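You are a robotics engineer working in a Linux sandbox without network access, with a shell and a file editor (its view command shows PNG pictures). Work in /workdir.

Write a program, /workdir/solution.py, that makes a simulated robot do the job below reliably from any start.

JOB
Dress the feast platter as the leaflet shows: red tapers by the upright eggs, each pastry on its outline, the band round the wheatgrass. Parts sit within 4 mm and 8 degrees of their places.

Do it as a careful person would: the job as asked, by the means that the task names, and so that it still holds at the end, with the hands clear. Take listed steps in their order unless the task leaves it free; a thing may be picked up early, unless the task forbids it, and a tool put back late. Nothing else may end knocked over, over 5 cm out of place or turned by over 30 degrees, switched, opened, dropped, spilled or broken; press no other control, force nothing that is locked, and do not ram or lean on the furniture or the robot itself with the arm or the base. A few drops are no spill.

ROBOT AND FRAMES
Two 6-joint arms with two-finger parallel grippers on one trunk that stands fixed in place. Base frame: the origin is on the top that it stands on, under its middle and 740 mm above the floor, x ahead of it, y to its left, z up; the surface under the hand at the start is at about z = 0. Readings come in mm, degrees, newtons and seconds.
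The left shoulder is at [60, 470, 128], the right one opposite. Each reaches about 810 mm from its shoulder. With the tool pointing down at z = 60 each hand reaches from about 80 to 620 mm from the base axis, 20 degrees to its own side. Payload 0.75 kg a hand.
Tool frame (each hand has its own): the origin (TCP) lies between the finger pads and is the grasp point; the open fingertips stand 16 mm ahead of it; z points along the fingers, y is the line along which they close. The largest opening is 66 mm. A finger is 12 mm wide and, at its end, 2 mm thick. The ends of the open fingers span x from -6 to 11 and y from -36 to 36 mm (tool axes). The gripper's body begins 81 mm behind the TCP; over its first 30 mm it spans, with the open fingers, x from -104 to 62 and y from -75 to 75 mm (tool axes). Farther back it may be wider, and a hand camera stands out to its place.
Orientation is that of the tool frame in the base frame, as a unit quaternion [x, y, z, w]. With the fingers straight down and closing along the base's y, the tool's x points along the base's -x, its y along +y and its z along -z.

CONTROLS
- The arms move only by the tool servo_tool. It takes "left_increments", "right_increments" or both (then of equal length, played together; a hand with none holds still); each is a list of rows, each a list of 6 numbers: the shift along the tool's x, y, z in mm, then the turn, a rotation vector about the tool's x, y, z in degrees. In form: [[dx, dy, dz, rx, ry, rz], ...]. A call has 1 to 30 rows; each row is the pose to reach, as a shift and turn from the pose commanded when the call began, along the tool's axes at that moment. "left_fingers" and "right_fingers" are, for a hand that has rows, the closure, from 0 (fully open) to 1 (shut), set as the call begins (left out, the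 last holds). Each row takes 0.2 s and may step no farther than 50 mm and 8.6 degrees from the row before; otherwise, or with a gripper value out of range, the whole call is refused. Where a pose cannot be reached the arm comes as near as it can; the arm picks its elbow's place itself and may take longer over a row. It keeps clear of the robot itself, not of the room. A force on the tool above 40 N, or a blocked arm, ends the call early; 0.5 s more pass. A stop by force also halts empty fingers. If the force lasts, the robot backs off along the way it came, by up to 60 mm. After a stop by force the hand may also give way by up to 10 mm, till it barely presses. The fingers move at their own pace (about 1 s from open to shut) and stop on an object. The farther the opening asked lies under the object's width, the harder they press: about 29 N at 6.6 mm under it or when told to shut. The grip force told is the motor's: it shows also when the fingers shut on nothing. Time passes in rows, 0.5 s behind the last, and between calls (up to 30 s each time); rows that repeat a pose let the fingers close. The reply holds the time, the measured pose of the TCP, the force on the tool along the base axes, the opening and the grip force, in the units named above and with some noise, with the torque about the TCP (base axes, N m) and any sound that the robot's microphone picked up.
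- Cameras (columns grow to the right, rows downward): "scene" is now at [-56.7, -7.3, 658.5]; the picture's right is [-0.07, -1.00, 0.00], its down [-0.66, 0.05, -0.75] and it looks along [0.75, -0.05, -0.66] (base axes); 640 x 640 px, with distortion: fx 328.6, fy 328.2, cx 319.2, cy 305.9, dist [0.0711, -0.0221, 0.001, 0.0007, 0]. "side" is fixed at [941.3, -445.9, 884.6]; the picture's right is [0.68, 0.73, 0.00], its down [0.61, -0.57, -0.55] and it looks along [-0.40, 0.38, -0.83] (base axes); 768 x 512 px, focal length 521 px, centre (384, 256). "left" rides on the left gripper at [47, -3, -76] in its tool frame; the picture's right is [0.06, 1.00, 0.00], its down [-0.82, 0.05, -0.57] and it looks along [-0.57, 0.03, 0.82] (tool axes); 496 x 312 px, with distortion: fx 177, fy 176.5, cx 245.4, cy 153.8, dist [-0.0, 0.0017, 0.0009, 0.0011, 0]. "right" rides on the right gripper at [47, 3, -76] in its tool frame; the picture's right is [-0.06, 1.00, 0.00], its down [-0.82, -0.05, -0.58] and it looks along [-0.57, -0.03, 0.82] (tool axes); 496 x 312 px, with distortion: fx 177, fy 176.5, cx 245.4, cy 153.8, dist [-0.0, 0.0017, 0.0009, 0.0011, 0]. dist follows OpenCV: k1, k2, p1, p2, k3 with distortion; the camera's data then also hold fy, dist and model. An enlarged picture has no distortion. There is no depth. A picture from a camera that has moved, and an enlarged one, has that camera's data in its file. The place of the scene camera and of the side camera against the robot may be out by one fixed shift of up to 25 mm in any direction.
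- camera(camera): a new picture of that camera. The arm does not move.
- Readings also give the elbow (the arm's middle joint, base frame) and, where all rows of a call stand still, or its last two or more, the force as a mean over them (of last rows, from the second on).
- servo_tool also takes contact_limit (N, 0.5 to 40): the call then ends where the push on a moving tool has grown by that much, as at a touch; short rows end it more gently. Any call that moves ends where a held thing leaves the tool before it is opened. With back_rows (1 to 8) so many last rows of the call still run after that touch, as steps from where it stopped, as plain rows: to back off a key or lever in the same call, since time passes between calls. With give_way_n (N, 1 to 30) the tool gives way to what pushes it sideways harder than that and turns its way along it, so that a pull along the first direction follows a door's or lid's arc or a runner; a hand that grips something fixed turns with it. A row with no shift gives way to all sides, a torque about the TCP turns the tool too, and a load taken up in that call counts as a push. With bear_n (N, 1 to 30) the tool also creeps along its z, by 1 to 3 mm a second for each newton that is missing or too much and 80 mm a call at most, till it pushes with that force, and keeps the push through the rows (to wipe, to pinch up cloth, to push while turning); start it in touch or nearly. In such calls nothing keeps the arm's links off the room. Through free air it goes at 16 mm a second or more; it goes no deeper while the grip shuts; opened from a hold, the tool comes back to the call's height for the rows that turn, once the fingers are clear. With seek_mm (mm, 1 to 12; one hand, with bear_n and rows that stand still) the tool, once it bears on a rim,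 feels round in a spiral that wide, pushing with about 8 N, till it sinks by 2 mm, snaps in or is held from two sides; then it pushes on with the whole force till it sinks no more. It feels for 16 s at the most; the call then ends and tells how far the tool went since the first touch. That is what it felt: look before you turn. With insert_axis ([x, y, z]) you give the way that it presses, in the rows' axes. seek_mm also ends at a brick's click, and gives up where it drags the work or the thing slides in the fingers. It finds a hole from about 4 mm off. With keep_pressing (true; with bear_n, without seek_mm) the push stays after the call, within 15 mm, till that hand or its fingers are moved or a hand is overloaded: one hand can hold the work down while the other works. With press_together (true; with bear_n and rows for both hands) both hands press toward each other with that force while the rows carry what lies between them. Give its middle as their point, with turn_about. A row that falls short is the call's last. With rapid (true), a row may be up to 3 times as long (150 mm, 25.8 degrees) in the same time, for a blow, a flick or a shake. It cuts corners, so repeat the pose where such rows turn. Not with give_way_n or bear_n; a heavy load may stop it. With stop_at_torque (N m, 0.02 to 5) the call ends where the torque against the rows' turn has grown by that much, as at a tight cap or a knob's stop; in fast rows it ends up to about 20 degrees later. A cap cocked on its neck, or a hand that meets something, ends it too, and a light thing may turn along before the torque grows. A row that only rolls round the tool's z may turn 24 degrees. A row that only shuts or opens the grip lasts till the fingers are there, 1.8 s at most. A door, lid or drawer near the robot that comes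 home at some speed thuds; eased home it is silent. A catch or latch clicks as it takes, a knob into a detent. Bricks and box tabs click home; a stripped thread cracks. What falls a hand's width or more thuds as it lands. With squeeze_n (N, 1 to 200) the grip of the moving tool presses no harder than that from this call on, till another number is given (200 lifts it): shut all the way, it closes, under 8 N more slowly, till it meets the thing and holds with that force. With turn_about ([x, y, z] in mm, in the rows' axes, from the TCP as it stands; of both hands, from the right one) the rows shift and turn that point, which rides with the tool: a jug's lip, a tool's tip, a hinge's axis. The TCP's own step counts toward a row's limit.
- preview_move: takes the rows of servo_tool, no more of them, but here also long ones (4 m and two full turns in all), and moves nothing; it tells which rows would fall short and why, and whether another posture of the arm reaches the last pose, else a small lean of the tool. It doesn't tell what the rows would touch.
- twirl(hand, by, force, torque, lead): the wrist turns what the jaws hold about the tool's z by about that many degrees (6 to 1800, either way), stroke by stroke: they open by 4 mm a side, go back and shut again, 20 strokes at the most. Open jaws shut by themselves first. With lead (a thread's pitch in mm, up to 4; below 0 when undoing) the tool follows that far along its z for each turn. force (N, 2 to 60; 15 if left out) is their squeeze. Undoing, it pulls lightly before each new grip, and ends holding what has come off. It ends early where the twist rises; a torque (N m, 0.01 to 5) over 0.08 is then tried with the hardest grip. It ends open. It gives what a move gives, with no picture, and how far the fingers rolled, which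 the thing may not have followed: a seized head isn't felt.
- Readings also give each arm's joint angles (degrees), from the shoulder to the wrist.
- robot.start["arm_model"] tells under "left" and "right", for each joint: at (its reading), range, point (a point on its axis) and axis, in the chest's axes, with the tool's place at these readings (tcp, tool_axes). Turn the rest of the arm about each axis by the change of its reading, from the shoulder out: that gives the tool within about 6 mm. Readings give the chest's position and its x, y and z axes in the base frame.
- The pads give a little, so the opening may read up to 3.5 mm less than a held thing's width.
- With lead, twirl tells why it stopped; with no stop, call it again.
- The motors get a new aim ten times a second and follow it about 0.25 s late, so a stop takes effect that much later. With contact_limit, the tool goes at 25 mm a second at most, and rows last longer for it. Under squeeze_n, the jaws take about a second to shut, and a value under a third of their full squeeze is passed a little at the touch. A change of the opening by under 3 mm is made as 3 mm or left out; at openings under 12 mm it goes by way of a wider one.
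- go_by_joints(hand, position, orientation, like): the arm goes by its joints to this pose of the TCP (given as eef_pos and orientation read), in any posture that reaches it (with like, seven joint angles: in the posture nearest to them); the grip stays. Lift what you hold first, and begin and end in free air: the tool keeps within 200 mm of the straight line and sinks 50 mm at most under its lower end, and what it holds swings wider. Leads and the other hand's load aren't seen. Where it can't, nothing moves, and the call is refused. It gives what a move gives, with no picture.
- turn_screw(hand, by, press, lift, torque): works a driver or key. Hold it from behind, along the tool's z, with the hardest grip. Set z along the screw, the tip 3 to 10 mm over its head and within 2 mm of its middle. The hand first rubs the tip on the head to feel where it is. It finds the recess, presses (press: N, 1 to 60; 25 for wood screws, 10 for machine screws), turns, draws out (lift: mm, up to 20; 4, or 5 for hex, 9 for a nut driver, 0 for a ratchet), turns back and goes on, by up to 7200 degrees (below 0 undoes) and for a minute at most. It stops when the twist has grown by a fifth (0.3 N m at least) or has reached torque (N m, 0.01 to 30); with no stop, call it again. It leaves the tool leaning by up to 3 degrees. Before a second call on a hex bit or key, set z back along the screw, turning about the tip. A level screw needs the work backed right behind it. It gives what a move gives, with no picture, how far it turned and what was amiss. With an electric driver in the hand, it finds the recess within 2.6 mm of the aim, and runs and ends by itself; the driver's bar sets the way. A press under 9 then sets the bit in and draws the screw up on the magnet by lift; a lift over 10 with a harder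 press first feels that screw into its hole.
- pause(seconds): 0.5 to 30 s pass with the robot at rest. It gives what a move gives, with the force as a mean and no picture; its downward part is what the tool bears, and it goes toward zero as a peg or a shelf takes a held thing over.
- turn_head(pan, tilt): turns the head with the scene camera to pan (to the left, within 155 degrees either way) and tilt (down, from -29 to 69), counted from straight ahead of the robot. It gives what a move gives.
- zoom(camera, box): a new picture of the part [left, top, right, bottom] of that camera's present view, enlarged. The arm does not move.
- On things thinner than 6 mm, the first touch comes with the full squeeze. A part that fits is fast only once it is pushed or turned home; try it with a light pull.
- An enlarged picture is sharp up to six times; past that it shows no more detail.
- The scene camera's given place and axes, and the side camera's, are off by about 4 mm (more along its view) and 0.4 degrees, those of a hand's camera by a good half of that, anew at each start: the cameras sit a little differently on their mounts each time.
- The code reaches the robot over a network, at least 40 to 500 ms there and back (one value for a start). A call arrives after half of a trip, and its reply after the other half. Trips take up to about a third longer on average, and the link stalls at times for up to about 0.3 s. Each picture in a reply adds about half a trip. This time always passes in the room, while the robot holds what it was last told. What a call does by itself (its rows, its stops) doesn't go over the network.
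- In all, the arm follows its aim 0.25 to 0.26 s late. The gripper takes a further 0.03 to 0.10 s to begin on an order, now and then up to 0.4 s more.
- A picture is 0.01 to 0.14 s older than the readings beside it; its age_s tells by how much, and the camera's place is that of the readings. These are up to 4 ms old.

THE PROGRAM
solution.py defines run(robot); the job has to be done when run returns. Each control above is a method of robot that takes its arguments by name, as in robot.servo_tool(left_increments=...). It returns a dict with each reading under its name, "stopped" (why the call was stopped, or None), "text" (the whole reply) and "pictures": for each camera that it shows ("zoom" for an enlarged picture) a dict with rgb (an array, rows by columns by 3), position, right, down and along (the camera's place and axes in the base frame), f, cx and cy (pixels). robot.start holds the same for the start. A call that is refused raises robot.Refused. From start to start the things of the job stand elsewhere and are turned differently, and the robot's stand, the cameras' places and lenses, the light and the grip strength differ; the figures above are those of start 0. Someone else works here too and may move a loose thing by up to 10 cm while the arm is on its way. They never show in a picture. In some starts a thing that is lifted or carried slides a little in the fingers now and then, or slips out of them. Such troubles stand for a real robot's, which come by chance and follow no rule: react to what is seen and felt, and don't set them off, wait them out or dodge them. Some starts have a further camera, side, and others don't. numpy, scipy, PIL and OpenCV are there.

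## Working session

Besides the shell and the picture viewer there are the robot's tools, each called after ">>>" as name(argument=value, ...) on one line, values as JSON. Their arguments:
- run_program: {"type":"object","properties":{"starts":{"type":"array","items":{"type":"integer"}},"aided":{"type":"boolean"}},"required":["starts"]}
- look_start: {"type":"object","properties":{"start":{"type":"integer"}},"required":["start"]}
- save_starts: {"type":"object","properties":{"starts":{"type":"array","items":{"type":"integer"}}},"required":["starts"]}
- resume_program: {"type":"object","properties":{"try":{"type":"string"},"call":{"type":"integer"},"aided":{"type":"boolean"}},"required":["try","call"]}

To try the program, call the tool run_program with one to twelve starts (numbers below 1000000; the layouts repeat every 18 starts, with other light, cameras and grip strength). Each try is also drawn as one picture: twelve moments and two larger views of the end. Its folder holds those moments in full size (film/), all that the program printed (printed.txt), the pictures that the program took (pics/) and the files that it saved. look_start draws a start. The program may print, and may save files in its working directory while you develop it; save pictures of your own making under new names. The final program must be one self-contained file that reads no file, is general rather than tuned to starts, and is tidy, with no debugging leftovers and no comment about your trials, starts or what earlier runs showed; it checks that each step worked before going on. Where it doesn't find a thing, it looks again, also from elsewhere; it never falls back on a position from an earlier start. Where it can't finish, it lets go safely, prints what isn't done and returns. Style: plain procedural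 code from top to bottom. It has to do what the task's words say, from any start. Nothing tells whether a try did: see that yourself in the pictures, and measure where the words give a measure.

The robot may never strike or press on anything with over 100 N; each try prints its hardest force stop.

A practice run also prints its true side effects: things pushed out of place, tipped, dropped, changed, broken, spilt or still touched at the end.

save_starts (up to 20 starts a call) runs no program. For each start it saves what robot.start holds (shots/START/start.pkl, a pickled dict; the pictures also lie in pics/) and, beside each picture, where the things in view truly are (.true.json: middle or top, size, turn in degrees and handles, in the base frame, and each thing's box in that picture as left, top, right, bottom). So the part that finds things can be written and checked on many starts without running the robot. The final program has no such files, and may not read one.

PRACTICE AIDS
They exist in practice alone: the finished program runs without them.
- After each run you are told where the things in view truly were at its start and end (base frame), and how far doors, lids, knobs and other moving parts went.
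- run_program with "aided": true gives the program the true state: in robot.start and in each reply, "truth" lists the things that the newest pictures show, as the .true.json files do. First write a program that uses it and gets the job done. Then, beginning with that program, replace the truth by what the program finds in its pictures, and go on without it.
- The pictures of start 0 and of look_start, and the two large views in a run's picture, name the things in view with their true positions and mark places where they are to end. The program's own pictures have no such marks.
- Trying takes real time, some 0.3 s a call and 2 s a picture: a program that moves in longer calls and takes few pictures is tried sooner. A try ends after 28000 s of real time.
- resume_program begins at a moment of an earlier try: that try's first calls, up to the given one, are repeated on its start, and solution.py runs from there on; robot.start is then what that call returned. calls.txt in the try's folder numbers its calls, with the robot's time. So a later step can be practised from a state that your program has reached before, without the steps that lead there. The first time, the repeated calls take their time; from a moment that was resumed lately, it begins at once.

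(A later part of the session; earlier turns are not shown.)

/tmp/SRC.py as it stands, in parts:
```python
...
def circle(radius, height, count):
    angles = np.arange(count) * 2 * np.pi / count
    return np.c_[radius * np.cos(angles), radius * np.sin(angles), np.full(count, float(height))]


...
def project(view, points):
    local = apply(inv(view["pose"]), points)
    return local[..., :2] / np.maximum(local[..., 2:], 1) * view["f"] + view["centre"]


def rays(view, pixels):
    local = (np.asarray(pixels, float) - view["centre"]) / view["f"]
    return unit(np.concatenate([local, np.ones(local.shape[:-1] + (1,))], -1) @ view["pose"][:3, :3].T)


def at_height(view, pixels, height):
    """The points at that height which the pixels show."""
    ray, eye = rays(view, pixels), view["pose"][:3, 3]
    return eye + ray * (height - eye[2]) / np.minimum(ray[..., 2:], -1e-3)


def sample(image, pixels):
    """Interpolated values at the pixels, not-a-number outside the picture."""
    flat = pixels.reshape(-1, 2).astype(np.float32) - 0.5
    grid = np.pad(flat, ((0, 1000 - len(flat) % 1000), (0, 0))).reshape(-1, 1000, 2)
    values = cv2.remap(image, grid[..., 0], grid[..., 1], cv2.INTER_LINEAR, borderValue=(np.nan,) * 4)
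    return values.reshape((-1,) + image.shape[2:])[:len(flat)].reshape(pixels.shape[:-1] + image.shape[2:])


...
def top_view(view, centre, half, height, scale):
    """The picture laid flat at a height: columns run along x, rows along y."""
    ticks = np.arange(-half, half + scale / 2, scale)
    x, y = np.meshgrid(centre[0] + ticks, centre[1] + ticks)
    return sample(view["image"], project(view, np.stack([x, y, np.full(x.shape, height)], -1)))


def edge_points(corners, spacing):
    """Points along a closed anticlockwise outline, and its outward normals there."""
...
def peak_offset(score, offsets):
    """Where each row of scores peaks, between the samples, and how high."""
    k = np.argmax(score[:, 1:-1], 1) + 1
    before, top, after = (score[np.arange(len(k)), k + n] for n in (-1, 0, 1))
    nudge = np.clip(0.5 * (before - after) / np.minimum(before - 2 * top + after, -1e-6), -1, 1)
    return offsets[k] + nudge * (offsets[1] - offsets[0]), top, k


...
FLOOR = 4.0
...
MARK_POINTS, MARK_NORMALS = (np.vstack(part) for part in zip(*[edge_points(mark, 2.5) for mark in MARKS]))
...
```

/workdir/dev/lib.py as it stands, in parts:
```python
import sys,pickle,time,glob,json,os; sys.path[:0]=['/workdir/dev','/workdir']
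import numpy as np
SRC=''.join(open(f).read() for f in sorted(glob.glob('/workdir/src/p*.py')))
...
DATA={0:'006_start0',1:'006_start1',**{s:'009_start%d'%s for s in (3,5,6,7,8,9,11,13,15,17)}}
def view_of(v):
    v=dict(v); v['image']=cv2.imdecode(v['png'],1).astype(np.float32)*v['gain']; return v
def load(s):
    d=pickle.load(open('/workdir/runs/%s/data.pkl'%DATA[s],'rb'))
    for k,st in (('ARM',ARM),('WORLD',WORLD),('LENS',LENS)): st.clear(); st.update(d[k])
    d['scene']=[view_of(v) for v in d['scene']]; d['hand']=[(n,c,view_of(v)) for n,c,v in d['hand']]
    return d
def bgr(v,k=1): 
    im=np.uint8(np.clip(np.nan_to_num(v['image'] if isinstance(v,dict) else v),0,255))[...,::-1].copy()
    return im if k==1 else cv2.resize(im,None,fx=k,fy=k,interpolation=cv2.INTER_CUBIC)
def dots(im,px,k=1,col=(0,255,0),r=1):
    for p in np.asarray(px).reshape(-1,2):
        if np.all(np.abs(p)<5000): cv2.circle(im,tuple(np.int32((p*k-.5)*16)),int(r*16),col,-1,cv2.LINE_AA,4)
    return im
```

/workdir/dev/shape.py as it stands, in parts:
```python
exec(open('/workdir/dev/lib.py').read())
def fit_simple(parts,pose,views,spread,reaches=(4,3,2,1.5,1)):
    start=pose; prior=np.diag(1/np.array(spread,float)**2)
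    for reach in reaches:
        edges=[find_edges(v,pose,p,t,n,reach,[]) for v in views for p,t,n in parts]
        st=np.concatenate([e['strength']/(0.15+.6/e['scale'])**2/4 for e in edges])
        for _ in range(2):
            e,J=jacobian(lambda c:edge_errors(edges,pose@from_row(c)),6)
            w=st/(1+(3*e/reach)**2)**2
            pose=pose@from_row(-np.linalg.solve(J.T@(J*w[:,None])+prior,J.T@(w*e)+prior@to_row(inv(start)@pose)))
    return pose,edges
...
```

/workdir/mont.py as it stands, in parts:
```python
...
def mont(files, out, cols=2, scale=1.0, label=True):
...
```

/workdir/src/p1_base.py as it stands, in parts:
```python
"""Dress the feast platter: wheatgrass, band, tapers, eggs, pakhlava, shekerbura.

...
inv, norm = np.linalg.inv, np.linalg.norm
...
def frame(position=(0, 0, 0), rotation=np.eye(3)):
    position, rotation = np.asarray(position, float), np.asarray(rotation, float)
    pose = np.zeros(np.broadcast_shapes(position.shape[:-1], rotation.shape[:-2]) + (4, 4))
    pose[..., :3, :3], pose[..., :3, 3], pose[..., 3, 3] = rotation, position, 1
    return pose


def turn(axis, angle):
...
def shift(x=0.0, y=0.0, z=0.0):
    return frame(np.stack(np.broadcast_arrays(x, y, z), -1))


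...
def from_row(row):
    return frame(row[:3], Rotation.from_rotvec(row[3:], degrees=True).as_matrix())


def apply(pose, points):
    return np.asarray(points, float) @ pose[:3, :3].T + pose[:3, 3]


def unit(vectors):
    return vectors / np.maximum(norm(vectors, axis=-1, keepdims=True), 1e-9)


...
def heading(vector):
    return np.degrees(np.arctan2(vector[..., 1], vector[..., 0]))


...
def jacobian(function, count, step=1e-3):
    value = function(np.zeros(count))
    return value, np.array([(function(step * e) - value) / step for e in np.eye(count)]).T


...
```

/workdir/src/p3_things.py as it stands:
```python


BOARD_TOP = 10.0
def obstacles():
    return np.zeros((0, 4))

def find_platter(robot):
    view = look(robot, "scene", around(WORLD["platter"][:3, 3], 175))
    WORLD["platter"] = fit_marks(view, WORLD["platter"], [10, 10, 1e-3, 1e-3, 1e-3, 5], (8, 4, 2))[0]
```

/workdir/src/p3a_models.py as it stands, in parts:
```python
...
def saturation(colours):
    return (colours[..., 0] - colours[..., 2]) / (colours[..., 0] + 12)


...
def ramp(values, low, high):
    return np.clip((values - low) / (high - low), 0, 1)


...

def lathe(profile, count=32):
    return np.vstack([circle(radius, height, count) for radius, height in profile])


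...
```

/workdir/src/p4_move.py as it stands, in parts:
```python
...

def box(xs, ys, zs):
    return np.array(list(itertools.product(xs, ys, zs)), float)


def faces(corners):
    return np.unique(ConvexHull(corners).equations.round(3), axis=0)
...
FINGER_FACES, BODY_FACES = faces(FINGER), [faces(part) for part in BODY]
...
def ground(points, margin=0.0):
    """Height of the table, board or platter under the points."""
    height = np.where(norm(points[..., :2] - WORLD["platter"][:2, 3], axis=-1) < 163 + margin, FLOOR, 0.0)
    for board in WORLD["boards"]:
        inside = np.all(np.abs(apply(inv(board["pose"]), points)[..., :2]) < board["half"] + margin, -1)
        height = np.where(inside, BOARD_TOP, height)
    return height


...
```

View /tmp/m.png

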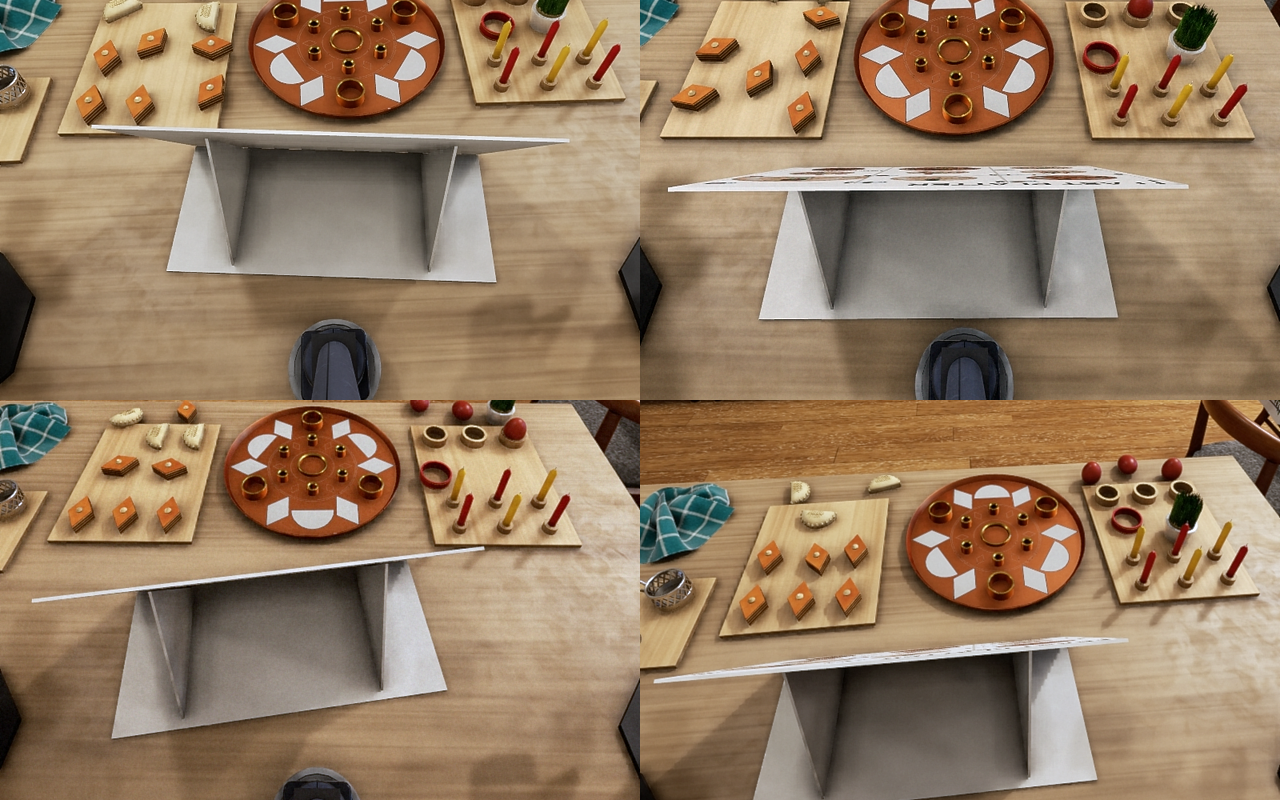

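View /tmp/m2.png

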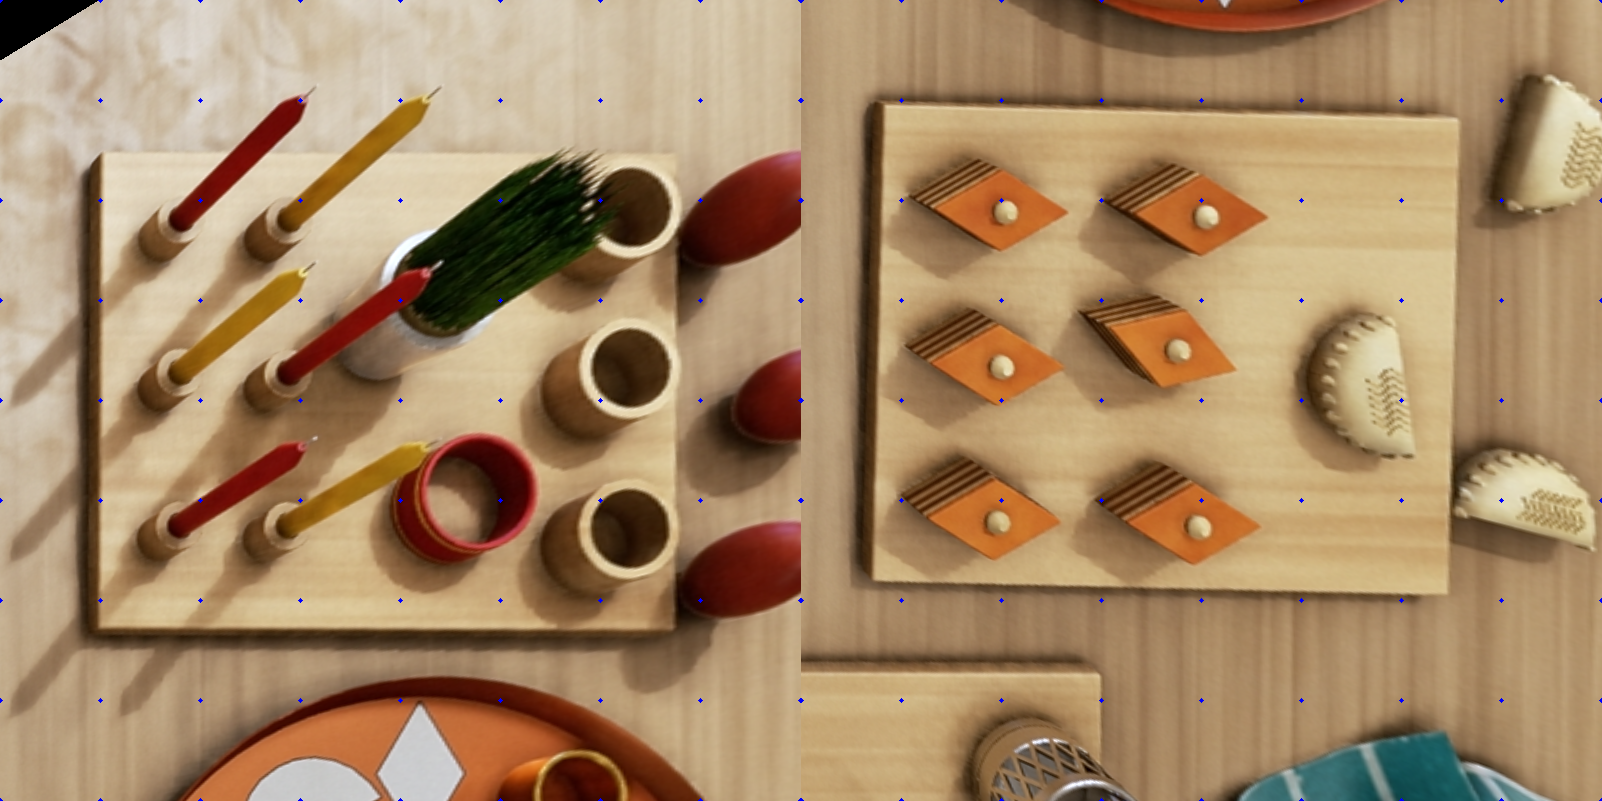

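```bash
cd /workdir; cat > /tmp/a.py <<'E'
exec(open('/workdir/dev/shape.py').read())
ims=[]
for s in (0,3,5,7,8,11,13,17):
    d=load(s); im=bgr(top_view(d['scene'][0],(450,500),300,10,1.5))
    for k in range(0,401,67):
        for j in range(0,401,67): cv2.circle(im,(k,j),2,(255,0,0),-1)
    ims.append(im)
mont(ims,'/tmp/m.png',4,1)
E
time python3 /tmp/a.py
```

```text
real	0m1.728s
user	0m1.764s
sys	0m0.130s
```

View /tmp/m.png

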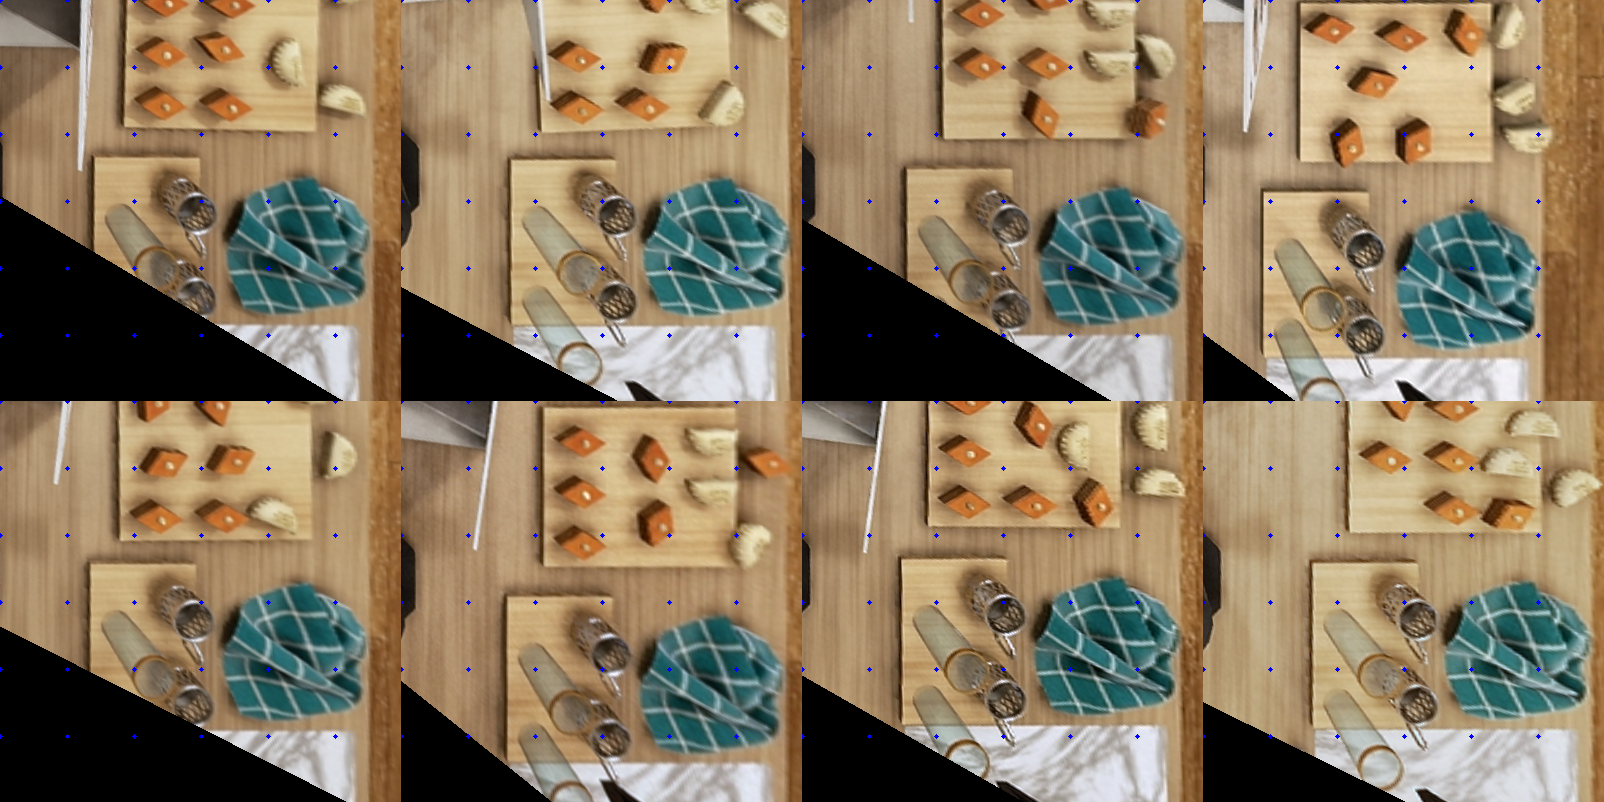

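```bash
cd /workdir
rm src/p3_things.py
python3 - <<'E'
s=open('/workdir/src/p3a_models.py').read()
s=s[:s.index('def lathe')]
s+='''def darkness(colours):
    return -2.5 * np.log(np.maximum(colours[..., 2], 0) + 10)


def copper(colours):
    return ramp(saturation(colours), 0.42, 0.62)


def lathe(profile, count=32):
    return np.vstack([circle(radius, height, count) for radius, height in profile])


def box(xs, ys, zs):
    return np.array(list(itertools.product(xs, ys, zs)), float)


def balls(centres, radius):
    return np.c_[centres, np.full(len(centres), float(radius))]


def part(points, tint, count=None, depth=2.5, normals=None):
    """A convex body, or with normals a flat mark, whose tint is stronger inside its outline than outside."""
    return dict(points=points, tint=tint, count=count or len(points), depth=depth, normals=normals)


def model(parts, cover, solid=None, **facts):
    """Parts are what is seen of a thing, cover is the balls that others keep clear of, solid what hides others."""
    solid = [parts[0]["points"]] if solid is None else solid
    body = np.vstack(solid)
    ways = np.vstack([unit(lathe([(1, -1), (1, 0), (1, 1)], 12)), [[0, 0, -1], [0, 0, 1]]])
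    return dict(parts=parts, balls=np.vstack(cover), body=body, middle=(body.min(0) + body.max(0)) / 2,
                radius=norm(np.ptp(body, axis=0)) / 2, hulls=[np.c_[ways, -(ways @ p.T).max(1)] for p in solid], **facts)


def herringbone():
    points, normals = [], []
    for row, slope, count in ((-6, 1, 8), (0, -1, 8), (6, 1, 6)):
        along, across = unit(np.array([[5, 4 * slope, 0], [-4 * slope, 5, 0]]))
        for y, run, side in itertools.product(np.arange(count) * 4 - 2 * count + 2, (-1.7, 1.7), (-1, 1)):
            points.append([row + 0.7, y, 20.3] + run * along + 0.7 * side * across)
            normals.append(side * across)
    return part(np.array(points), darkness, depth=0.65, normals=np.array(normals))


def taper_model(tint):
    return model([part(lathe([(5.7, 0), (5.7, 80), (2.7, 87)], 16), tint, 64)],
                 [balls(box([0], [0], range(4, 90, 6)), 6.7)], count=3, hand="right", width=12)


LATITUDES = np.radians(np.linspace(-90, 90, 21))
EGG = lathe(zip(20.3 * np.cos(LATITUDES) * (1 - 0.09 * np.sin(LATITUDES) + 0.03 * np.sin(LATITUDES) ** 2),
                26.3 * (1 + np.sin(LATITUDES))), 24)
POT, GRASS = lathe([(23.6, 0), (28.7, 33.7)]), lathe([(22.6, 34), (22.8, 89)], 24)
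DIAMOND = edge_points(np.array([[33.0, 0, 0], [0, 20, 0], [-33, 0, 0], [0, -20, 0]]), 4.5)[0]
PRISM = np.vstack([[[33, 0, z], [0, 20, z], [-33, 0, z], [0, -20, z]] for z in (0.0, 20)])
HALF_DISC = np.array([[36 * np.cos(a) - 15, 35 * np.sin(a), 0] for a in LATITUDES])
DOME = np.vstack([HALF_DISC * scale + [0, 0, z] for scale, z in ((1, 11), (0.88, 16), (0.62, 20))])
CRUST = edge_points(HALF_DISC[::2] * 0.92, 4.5)[0]
SHEET = np.array([[x, y, z] for x, z in ((0, 0), (-150, 263), (-154, 261)) for y in (-210, 210)], float)
BOARD_TOP, BOARD_HALF = 10.0, np.array([144.0, 119.0])
PLATE = lathe([(161, -FLOOR), (167.7, 12)], 72)
KINDS = {
    "pot": model([part(POT, whiteness, 64), part(GRASS, greenness, 48)],
                 [balls(lathe([(19.5, 6), (21, 14), (22.5, 22), (23, 29)], 20), 6),
                  balls(lathe([(12, z) for z in (44, 55, 66, 77, 88)], 8), 12.5)], [POT, GRASS],
                 count=1, hand="right", width=57),
    "band": model([part(lathe([(28.25, 0), (28.25, 16)]), redness, 64, 1.7),
                   *[part(circle(24.85, z, 32), not_red, 24, 1.7) for z in (0, 16)]],
                  [balls(lathe([(24.8, 4), (24.8, 12.5)], 30), 4)], count=1, hand="right", width=56.5),
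    "red taper": taper_model(redness),
    "yellow taper": taper_model(yellowness),
    "egg": model([part(EGG, redness, 64)], [[[0, 0, 19, 19.7], [0, 0, 24, 21.2], [0, 0, 31, 19.3], [0, 0, 37.5, 15.7]]],
                 count=3, hand="right", width=42),
    "pakhlava": model([part(PRISM, bakedness, 48), part(PRISM[4:], glaze, 32),
                       part(lathe([(5.2, 21), (5.7, 23.5), (2, 27)], 12), paleness, 24)],
                      [balls(np.vstack([DIAMOND * 0.88 + [0, 0, z] for z in (5, 12, 18)]), 2.8), [[0, 0, 16, 12]]],
                      count=6, hand="left", width=34.2),
    "shekerbura": model([herringbone(), part(DOME, creaminess, 48)],
                        [balls(np.vstack([CRUST + [0, 0, 5], CRUST + [0, 0, 12], CRUST * 0.7 + [0, 0, 18]]), 3.4),
                         balls(box([1], [-12, 0, 12], [10]), 11)], [np.vstack([HALF_DISC, DOME])],
                        count=3, hand="left", width=36),
    "cup": model([], [balls(lathe([(21.5, 6), (21.5, 16.5)], 22), 4)], [lathe([(25, 0), (25, 20)], 12)]),
    "holder": model([], [balls(circle(8, 7.5, 8), 5)], [lathe([(12, 0), (12, 12)], 12)]),
    "ring": model([], [balls(lathe([(20.5, 8), (20.5, 17.5)], 24), 3)], [lathe([(23.5, 0), (23.5, 20)], 12)]),
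    "socket": model([], [balls(lathe([(6.5, 7), (6.5, 13)], 8), 3.5)], [lathe([(9.5, 0), (9.5, 16)], 12)]),
    "platter": model([part(PLATE, copper, 120), part(MARK_POINTS[::2], whiteness, None, 2.5, MARK_NORMALS[::2])],
                     [balls(circle(165, 9.5, 190), 3), balls(circle(26.5, 4, 24), 3.5)], [PLATE * [1, 1, 0]]),
    "board": model([part(box(BOARD_HALF[0] * np.array([-1, 1]), [-BOARD_HALF[1], BOARD_HALF[1]], [BOARD_TOP]),
                         creaminess, 160, 3)], [np.zeros((0, 4))]),
    "leaflet": model([part(SHEET, whiteness, 96), part(box([-190, 0], [-210, 210], [2]), whiteness, 96)],
                     [balls(box([-150 * t], range(-195, 200, 26), [263 * t]), 20) for t in np.linspace(0.03, 0.96, 12)]),
    "tea things": model([], [balls(box([-150, -110, -70], range(215, 400, 40), [35]), 45),
                             balls(box([-150], range(250, 400, 30), [80]), 40),
                             balls(box(range(20, 230, 35), range(215, 400, 35), [5]), 32)],
                        [box([-190, -30], [160, 400], [0, 10])]),
}
LOOSE = [kind for kind in KINDS if "count" in KINDS[kind]]
PASTRIES = ("pakhlava", "shekerbura")
'''
open('/workdir/src/p3a_models.py','w').write(s)
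s=open('/workdir/src/p4_move.py').read()
s=s.replace('''def box(xs, ys, zs):
    return np.array(list(itertools.product(xs, ys, zs)), float)


''','').replace('''[..., :2]) < board["half"] + margin, -1)''','''[..., :2]) < BOARD_HALF + margin, -1)''').replace('inv(board["pose"])','inv(board)')
open('/workdir/src/p4_move.py','w').write(s)
E
cat > src/p3b_fit.py <<'E'


# ---------------------------------------------------------------- fitting outlines

def outline(view, pose, piece, count):
    """Points round a part's outline in the picture, with their pixels and outward normals."""
    points = apply(pose, piece["points"])
    pixels = project(view, points)
    if piece["normals"] is not None:
        ahead = np.cross(pose[:3, 2], piece["normals"] @ pose[:3, :3].T)
        return points, pixels, unit((project(view, points + 0.2 * ahead) - pixels)[:, ::-1] * [-1, 1])
    order = cv2.convexHull(pixels.astype(np.float32), returnPoints=False)[:, 0]
    order = np.r_[order, order[0]]
    sides = np.diff(pixels[order], axis=0)
    run = np.r_[0, np.cumsum(norm(sides, axis=1) + 1e-6)]
    along = (np.arange(count) + 0.5) / count * run[-1]
    k = np.searchsorted(run, along) - 1
    share = ((along - run[k]) / (run[k + 1] - run[k]))[:, None]
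    rim = points[order[k]] * (1 - share) + points[order[k + 1]] * share
    return rim, project(view, rim), unit(sides[k, ::-1] * [1, -1])


def middle_of(kind, pose):
    return apply(pose, KINDS[kind]["middle"])


def blockers(view, kind, pose, others):
    """Faces of the bodies that may hide a thing from the camera."""
    eye, found = view["pose"][:3, 3], list(view["arms"])
    ray = middle_of(kind, pose) - eye
    for other in others:
        towards = middle_of(other["kind"], other["pose"]) - eye
        nearest = ray * np.clip(towards @ ray / (ray @ ray), 0, 1)
        if norm(towards - nearest) < KINDS[kind]["radius"] + KINDS[other["kind"]]["radius"]:
            found += [planes @ inv(other["pose"]) for planes in KINDS[other["kind"]]["hulls"]]
    return found


def hidden(view, points, bodies):
    """Which points lie outside the picture or behind one of the convex bodies."""
    pixels = project(view, points)
    covered = np.any((pixels < 3) | (pixels > np.array(view["image"].shape[1::-1]) - 3), 1)
    for planes in bodies:
        eye, end = planes[:, :3] @ view["pose"][:3, 3] + planes[:, 3], points @ planes[:, :3].T + planes[:, 3]
        crossing = eye / np.where(np.abs(eye - end) < 1e-9, 1e-9, eye - end)
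        enter = np.where(eye > 0, np.where(end > 0, 1.0, crossing), 0).max(1)
        covered |= enter < np.where((eye <= 0) & (end > 0), crossing, 1).min(1)
    return covered


def find_edges(view, pose, piece, reach, bodies):
    """Look across a part's outline, within reach mm, for the place where its tint falls off."""
    rim, pixels, normals = outline(view, pose, piece, piece["count"])
    scale, reach = view["f"] / norm(rim.mean(0) - view["pose"][:3, 3]), min(reach, 2 * piece["depth"] ** 1.6)
    width = max(0.9 / scale, 0.4 + 0.12 * reach)
    offsets = np.arange(-reach - 1.7 * width, reach + 1.8 * width, width / 3) * scale
    lines = pixels[:, None] + normals[:, None] * offsets[:, None]
    colours = sum(sample(view["image"], lines + k * normals[:, None, ::-1] * [1, -1]) for k in (-1.2, 0, 1.2)) / 3
    values = piece["tint"](np.nan_to_num(colours)) + 0 * colours[..., 0]
    steps = np.nan_to_num(sliding_window_view(values, 9, 1) @ [0.2, 0.3, 0.3, 0.2, 0, -0.2, -0.3, -0.3, -0.2])
    nearness = 1 / (1 + 0.5 * (offsets[4:-4] / (reach * scale)) ** 2)
    found, strength, _ = peak_offset(steps * nearness, offsets[4:-4])
    clear = ~hidden(view, rim, bodies)
    return dict(points=apply(inv(pose), rim), pixels=pixels + normals * found[:, None], normals=normals, clear=clear,
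                strength=clear * ramp(strength, 0.1, 0.45), scale=np.full(len(rim), scale))


def all_edges(view, pose, parts, reach, bodies):
    edges = [find_edges(view, pose, piece, reach, bodies) for piece in parts]
    return dict({key: np.concatenate([edge[key] for edge in edges]) for key in edges[0]},
                view={key: view[key] for key in ("camera", "pose", "f", "centre")})


def edge_errors(edges, pose):
    """How far, in mm, the outline at this pose lies from the edges found."""
    return np.sum((project(edges["view"], apply(pose, edges["points"])) - edges["pixels"]) * edges["normals"],
                  1) / edges["scale"]


def agreement(edges, pose):
    """The share of the visible outline that the picture bears out."""
    return np.sum(edges["strength"] * ramp(np.abs(edge_errors(edges, pose)), 1.2, 0.5)) / max(edges["clear"].sum(), 1)


def height_over_ground(kind, pose):
    points = apply(pose, KINDS[kind]["body"])
    return np.min(points[:, 2] - ground(points))


def belief(kind, guess, doubt, axes=np.eye(3), resting=False):
    """What is expected of a pose before looking: a function that gives its surprise."""
    def surprise(pose):
        tilt = (pose[:3, :3] @ guess[:3, :3].T)[[2, 0, 1, 1, 2, 0], [1, 2, 0, 2, 0, 1]]
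        change = np.r_[(middle_of(kind, pose) - middle_of(kind, guess)) @ axes, 28.65 * (tilt[:3] - tilt[3:]) @ axes]
        return np.r_[change / doubt, [height_over_ground(kind, pose) / 0.4] if resting else []]
    return surprise


def adjust(kind, pose, sightings, surprise, reach, slack=0.01):
    """The pose that best meets the edges of one or more pictures; each picture may be off by its slack."""
    drift, centre = np.zeros((len(sightings), 3)), frame(KINDS[kind]["middle"])
    weight = np.concatenate([edges["strength"] / (0.3 + 1.2 / edges["scale"]) ** 2 for edges in sightings])
    for _ in range(2 * len(sightings)):
        def misfit(change):
            trial, drifts = pose @ centre @ from_row(change[:6]) @ inv(centre), drift + change[6:].reshape(-1, 3)
            return np.concatenate([edge_errors(edges, frame(off) @ trial) for edges, off in zip(sightings, drifts)]
                                  + [surprise(trial), (drifts.T / slack).ravel()])
        error, slope = jacobian(misfit, 6 + drift.size)
        trust = np.r_[weight / (1 + (2.5 * error[:len(weight)] / reach) ** 2) ** 2, np.ones(len(error) - len(weight))]
        change = -np.linalg.solve(slope.T @ (slope * trust[:, None]), slope.T @ (trust * error))
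        pose, drift = pose @ centre @ from_row(change[:6]) @ inv(centre), drift + change[6:].reshape(-1, 3)
    return pose


def candidates(view, parts, poses, span, grain, taken=()):
    """Shift each rough pose about by span mm to where the picture resembles the thing; best first."""
    spots = np.array([apply(pose, parts[0]["points"].mean(0)) for pose in poses])
    zoom = np.median(norm(spots - view["pose"][:3, 3], axis=1)) / view["f"] / grain
    half, corners = int(span / grain), np.vstack([project(view, apply(pose, piece["points"]))
                                                  for pose in poses for piece in parts])
    size = np.array(view["image"].shape[1::-1])
    low, high = (np.int32(np.clip(corner, -0.3 * size, 1.3 * size) * zoom) + way * (half + 12)
                 for corner, way in ((corners.min(0), -1), (corners.max(0), 1)))
    small = dict(view, f=view["f"] * zoom, centre=view["centre"] * zoom - low)
    grid = np.stack(np.meshgrid(np.arange(low[0], high[0]), np.arange(low[1], high[1])), -1) + 0.5
    image = sample(cv2.GaussianBlur(view["image"], (0, 0), 0.45 / zoom), grid / zoom)
    free = np.ones(image.shape[:2], np.float32)
    for other in taken:
        for piece in KINDS[other["kind"]]["parts"]:
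            if piece["normals"] is None and piece["tint"] is not not_red:
                cv2.fillConvexPoly(free, np.int32(outline(small, other["pose"], piece, 32)[1]), np.nan)
    windows = [sliding_window_view(np.pad(piece["tint"](np.nan_to_num(image)) * free + 0 * image[..., 0], half,
                                          constant_values=np.nan), (2 * half + 1,) * 2) for piece in parts]
    found = []
    for pose, spot in zip(poses, spots):
        score, count = 0, 0
        for piece, window in zip(parts, windows):
            _, pixels, normals = outline(small, pose, piece, piece["count"] // 2)
            inner, outer = (np.clip(np.int32(pixels + way * piece["depth"] / grain * normals), 0, high - low - 1).T
                            for way in (-1, 1))
            steps = np.clip(window[inner[1], inner[0]] - window[outer[1], outer[0]], -0.5, 0.5)
            score, count = score + np.nansum(steps, 0), count + len(pixels)
        for row, column in np.argwhere((score == cv2.dilate(score, np.ones((9, 9)))) & (score > 0.06 * count)):
            there = at_height(small, project(small, spot) + [column - half, row - half], spot[2])
            found.append((score[row, column] / count, frame(there - spot) @ pose))
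    return [pose for _, pose in sorted(found, key=lambda item: -item[0])]


def resting(kind, pose):
    """The pose set down on what lies under it; a pastry tips over a board's edge."""
    if kind in PASTRIES and pose[2, 2] > 0.7:
        pose = frame(pose[:3, 3]) @ turn("z", heading(pose[:3, 0]))
        foot = apply(pose, DIAMOND if kind == "pakhlava" else CRUST / 0.92)
        foot[:, 2] = ground(foot)
        if np.ptp(foot[:, 2]) > 1:
            planes = ConvexHull(np.vstack([foot, [*pose[:2, 3], -50]])).equations
            planes = planes[planes[:, 2] > 0.3]
            up = planes[np.argmin(-(planes[:, :2] @ pose[:2, 3] + planes[:, 3]) / planes[:, 2]), :3]
            pose = frame(pose[:3, 3]) @ from_row(np.r_[0, 0, 0, 57.3 * np.cross([0, 0, 1], up)]) @ frame((0, 0, 0), pose[:3, :3])
    return shift(z=-height_over_ground(kind, pose)) @ pose


def set_down(view, kind, pose):
    """The resting pose that looks the same from this camera."""
    pixel = project(view, middle_of(kind, pose))
    for _ in range(2):
        level = middle_of(kind, resting(kind, pose))[2]
        pose = frame(at_height(view, pixel, level) - middle_of(kind, pose)) @ pose
    return resting(kind, pose)


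def sight(view, kind, guesses, span, expect, others, parts=None):
    """Fit a thing to one picture from the best of some guesses; expect gives the belief that goes with a guess."""
    parts = parts or KINDS[kind]["parts"]
    bodies = blockers(view, kind, guesses[0], others)
    rough = candidates(view, parts, guesses, span, min(piece["depth"] for piece in parts) / 1.6)
    best = dict(kind=kind, pose=guesses[0], agreement=0.0, edges=None)
    for pose in rough[:3] or guesses[:1]:
        surprise = expect(pose)
        for reach in (4, 2.5, 1.5, 1.2):
            edges = all_edges(view, pose, parts, reach, bodies)
            pose = adjust(kind, pose, [edges], surprise, reach)
        if agreement(edges, pose) >= best["agreement"]:
            best.update(pose=pose, agreement=agreement(edges, pose), edges=edges, visible=edges["clear"].mean())
        if best["agreement"] > 0.8:
            break
    return best
E
sed -i 's/^import numpy as np$/import numpy as np\nfrom numpy.lib.stride_tricks import sliding_window_view/' src/p1_base.py
cat >> dev/lib.py <<'E'
def show(v,things,centre,half=45,size=300,edges=None):
    c=np.array(centre,float); sc=v['f']/norm(c-v['pose'][:3,3]); k=size/(2*half*sc); p0=project(v,c)-half*sc
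    im=cv2.warpAffine(bgr(v),np.array([[k,0,(.5-p0[0])*k-.5],[0,k,(.5-p0[1])*k-.5]]),(size,size),flags=cv2.INTER_CUBIC)
    for t in things:
        for p in KINDS[t['kind']]['parts'] or [part(KINDS[t['kind']]['body'],None,40)]: dots(im,outline(v,t['pose'],p,p['count'])[1]-p0,k,(255,255,0),.9)
    if edges: dots(im,edges['pixels'][edges['strength']>.3]-p0,k,(0,255,0),.7)
    return im
def inview(v,c,m=20):
    p=project(v,np.array(c,float)); return np.all(p>m) and np.all(p<np.array(v['image'].shape[1::-1])-m) and apply(inv(v['pose']),c)[2]>30
E
python3 - <<'E'
s=open('/workdir/dev/lib.py').read()
s=s.replace("astype(np.float32)*v['gain']; return v","astype(np.float32)*v['gain']\n    if 'arms' not in v: v['arms']=[FINGER_FACES@inv(v['tool']@np.diag([1,k,1,1])@shift(y=33)) for k in (1,-1)] if 'tool' in v else []\n    return v")
open('/workdir/dev/lib.py','w').write(s)
E
cat > /tmp/a.py <<'E'
exec(open('/workdir/dev/lib.py').read())
ims=[];B={}
for s in DATA:
    d=load(s); t0=time.time(); out=[]
    for v,y in ((d['scene'][2],290),(d['scene'][3],-350)):
        r=sight(v,'board',[shift(490,y)@turn('z',a) for a in np.arange(-8,8.1,1)],90,lambda g:belief('board',g,[10,10,.01,.01,.01,3]),[])
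        out.append(r); print(s,r['pose'][:2,3],'%.1f %.2f'%(heading(r['pose'][:3,0]),r['agreement']),end=' | ')
    tp=np.array([t['centre'] for t in d['truth'][3:9]])+d['off']; print(apply(inv(r['pose']),tp.mean(0))[:2],end=' ')
    v=d['scene'][4]
    r=sight(v,'leaflet',[shift(290,0)@turn('z',a) for a in np.arange(-24,24.1,2)],90,lambda g:belief('leaflet',g,[10,10,.01,.01,.01,3]),[])
    print(r['pose'][:2,3],'%.1f %.2f'%(heading(r['pose'][:3,0]),r['agreement']),'%.1fs'%(time.time()-t0))
    B[s]=[o['pose'] for o in out]+[r['pose']]
    if s in (0,3,7,11): ims.append(show(v,out+[r],(260,0,50),420,640))
pickle.dump(B,open('/tmp/B.pkl','wb'))
mont([i[110:520] for i in ims],'/tmp/m.png',2,1)
E
time python3 /tmp/a.py
```

```text
0 [482.91 274.72] 1.4 0.88 | 0 [ 494.64 -365.33] 0.3 0.70 | [-89.12  -0.1 ] [296.85  22.9 ] 0.4 0.29 0.2s
1 [496.03 270.64] -0.7 0.92 | 1 [ 508.67 -362.01] -0.1 0.74 | [-86.94  -1.45] [299.07  23.49] 10.3 0.43 0.2s
3 [499.38 274.28] -2.4 0.67 | 3 [ 462.35 -360.75] -0.4 0.34 | [-16.47  -1.28] [320.03 -17.79] -4.6 0.44 0.2s
5 [505.4  288.64] -0.2 0.74 | 5 [ 502.38 -348.89] -0.4 0.49 | [-85.15  -1.47] [305.91 -63.5 ] -2.3 0.18 0.2s
6 [504.62 289.15] 0.1 0.80 | 6 [ 506.78 -347.91] 0.2 0.67 | [-88.85  -1.07] [290.05  44.45] -7.8 0.37 0.2s
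7 [429.91 317.5 ] -0.5 0.09 | 7 [ 513.72 -440.99] 3.5 0.15 | [-153.53  135.85] [247.36  26.53] 0.6 0.40 0.2s
8 [473.27 289.33] -0.4 0.79 | 8 [ 485.46 -357.44] 0.0 0.63 | [-87.73  -0.74] [284.68  -3.06] 6.4 0.56 0.2s
9 [494.62 292.16] -0.0 0.87 | 9 [ 495.2  -345.85] 0.0 0.60 | [-87.92  -0.18] [296.49 -52.79] 0.1 0.56 0.2s
11 [508.59 329.07] 0.0 0.76 | 11 [ 509.59 -307.81] -0.3 0.47 | [-88.31  -2.05] [317.96  34.71] 7.9 0.46 0.2s
13 [484.71 270.5 ] 0.4 0.79 | 13 [ 497.59 -365.66] -0.1 0.63 | [-86.87  -1.29] [295.75  64.36] 7.6 0.64 0.2s
15 [493.86 271.57] 0.3 0.84 | 15 [ 495.52 -365.96] 0.0 0.55 | [-88.56  -0.87] [291.15 -40.15] 0.9 0.40 0.2s
17 [512.63 278.09] -0.1 0.95 | 17 [ 512.21 -359.12] -0.1 0.73 | [-86.88  -1.87] [323.57 -80.93] 6.3 0.15 0.2s
real	0m4.947s
user	0m4.896s
sys	0m0.199s
```

View /tmp/m.png

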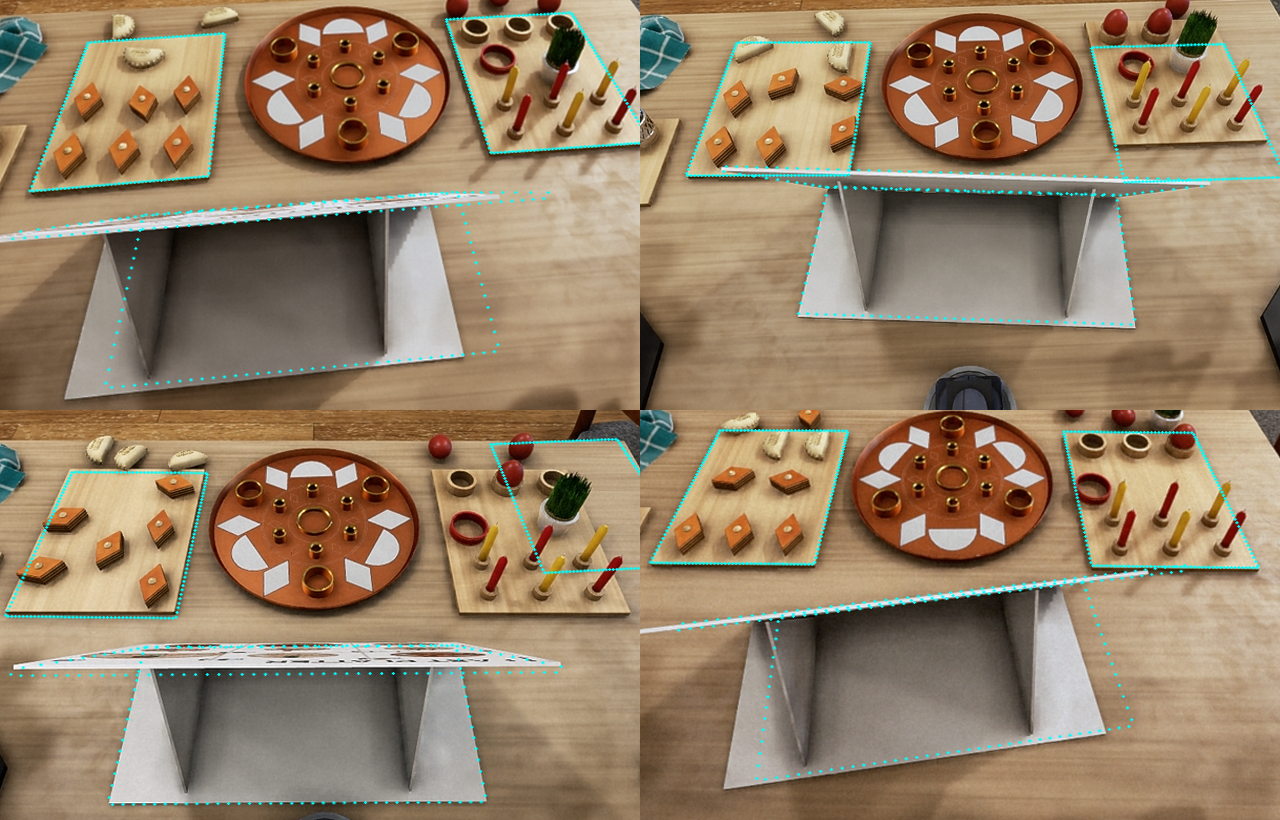

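```bash
cd /workdir; python3 - <<'E'
s=open('/workdir/src/p3b_fit.py').read()
a=s.index('def candidates'); b=s.index('    free = np.ones')
s=s[:a]+'''def straightened(view, points, grain, border):
    """The picture round the points at grain mm a pixel; the scene camera's as if it looked straight down."""
    pose = frame(view["pose"][:3, 3]) @ turn("x", 180) if view["camera"] == "scene" else view["pose"]
    small = dict(pose=pose, f=np.median(apply(inv(pose), points)[:, 2]) / grain, centre=np.zeros(2))
    pixels = np.clip(project(small, points), -2 * small["f"], 2 * small["f"])
    small["centre"] = border - pixels.min(0)
    grid = np.stack(np.meshgrid(*[np.arange(int(size) + 2 * border) + 0.5 for size in np.ptp(pixels, axis=0)]), -1)
    blur = 0.4 * grain * view["f"] / norm(points.mean(0) - pose[:3, 3])
    return dict(small, image=sample(cv2.GaussianBlur(view["image"], (0, 0), blur),
                                    project(view, pose[:3, 3] + 100 * rays(small, grid))))


def candidates(view, parts, poses, span, grain, taken=()):
    """Shift each rough pose about by span mm to where the picture resembles the thing; best first."""
    spots, half = np.array([apply(pose, parts[0]["points"].mean(0)) for pose in poses]), int(span / grain)
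    small = straightened(view, np.vstack([apply(pose, piece["points"]) for pose in poses for piece in parts]),
                         grain, half + 12)
    image = small["image"]
'''+s[b:]
s=s.replace('''0, high - low - 1).T
''','''0,
                                    np.array(image.shape[1::-1]) - 1).T
''').replace('''0,
                                    np.array(image.shape[1::-1]) - 1).T
                            for way in (-1, 1))''','''0,
                                    np.array(image.shape[1::-1]) - 1).T for way in (-1, 1))''')
open('/workdir/src/p3b_fit.py','w').write(s)
s=open('/workdir/src/p3a_models.py').read()
s=s.replace('''[part(SHEET, whiteness, 96), part(box([-190, 0], [-210, 210], [2]), whiteness, 96)],''','''[part(box([-190, 0], [-210, 210], [2]), whiteness, 160, 3)],''').replace("for t in np.linspace(0.03, 0.96, 12)]),","for t in np.linspace(0.03, 0.96, 12)],\n                     [SHEET]),")
open('/workdir/src/p3a_models.py','w').write(s)
E
sed -i "s/ims.append(show(v,out+\[r\],(260,0,50),420,640))/KINDS['sheet']=dict(parts=[],body=SHEET); ims.append(show(v,out+[r,dict(kind='sheet',pose=r['pose'])],(260,0,50),420,640))/" /tmp/a.py; time python3 /tmp/a.py
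```

```text
0 [482.91 274.72] 1.4 0.88 | 0 [ 494.67 -365.34] 0.3 0.70 | [-89.14  -0.12] [292.73  63.59] 0.6 0.56 0.2s
1 [496.05 270.65] -0.7 0.92 | 1 [ 508.59 -361.99] -0.1 0.74 | [-86.86  -1.47] [297.41  21.28] 9.2 0.64 0.2s
3 [499.35 274.28] -2.4 0.67 | 3 [ 532.47 -361.38] -0.5 0.60 | [-86.59  -1.29] [315.1  -17.37] -4.7 0.67 0.2s
5 [505.44 288.66] -0.3 0.74 | 5 [ 502.45 -348.67] -0.2 0.49 | [-85.22  -1.43] [305.35 -76.86] -2.3 0.54 0.2s
6 [504.6  289.17] 0.1 0.81 | 6 [ 506.7  -347.93] 0.2 0.67 | [-88.78  -1.05] [285.62  50.28] -7.6 0.76 0.2s
7 [439.78 323.88] 0.1 0.66 | 7 [ 440.26 -314.06] -0.0 0.35 | [-88.18  -0.89] [247.35  26.11] 0.6 0.77 0.2s
8 [473.25 289.34] -0.4 0.79 | 8 [ 485.44 -357.44] 0.1 0.64 | [-87.71  -0.69] [280.88  -3.94] 6.2 0.57 0.2s
9 [494.64 292.02] 0.0 0.87 | 9 [ 495.21 -345.84] 0.0 0.60 | [-87.92  -0.19] [292.35 -52.82] 0.1 0.64 0.2s
11 [508.61 329.1 ] 0.0 0.76 | 11 [ 508.59 -308.5 ] -0.1 0.54 | [-87.32  -1.06] [318.72  68.64] 8.0 0.60 0.2s
13 [484.71 270.53] 0.4 0.79 | 13 [ 497.57 -365.65] -0.0 0.63 | [-86.86  -1.29] [300.29  64.9 ] 7.5 0.60 0.2s
15 [493.85 271.62] 0.2 0.84 | 15 [ 495.49 -365.92] 0.1 0.55 | [-88.53  -0.89] [293.9  -50.28] 0.9 0.59 0.2s
17 [512.64 278.09] -0.1 0.95 | 17 [ 512.15 -359.11] -0.1 0.72 | [-86.82  -1.88] [316.61 -82.46] 5.9 0.61 0.2s
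real	0m4.488s
user	0m4.516s
sys	0m0.184s
```

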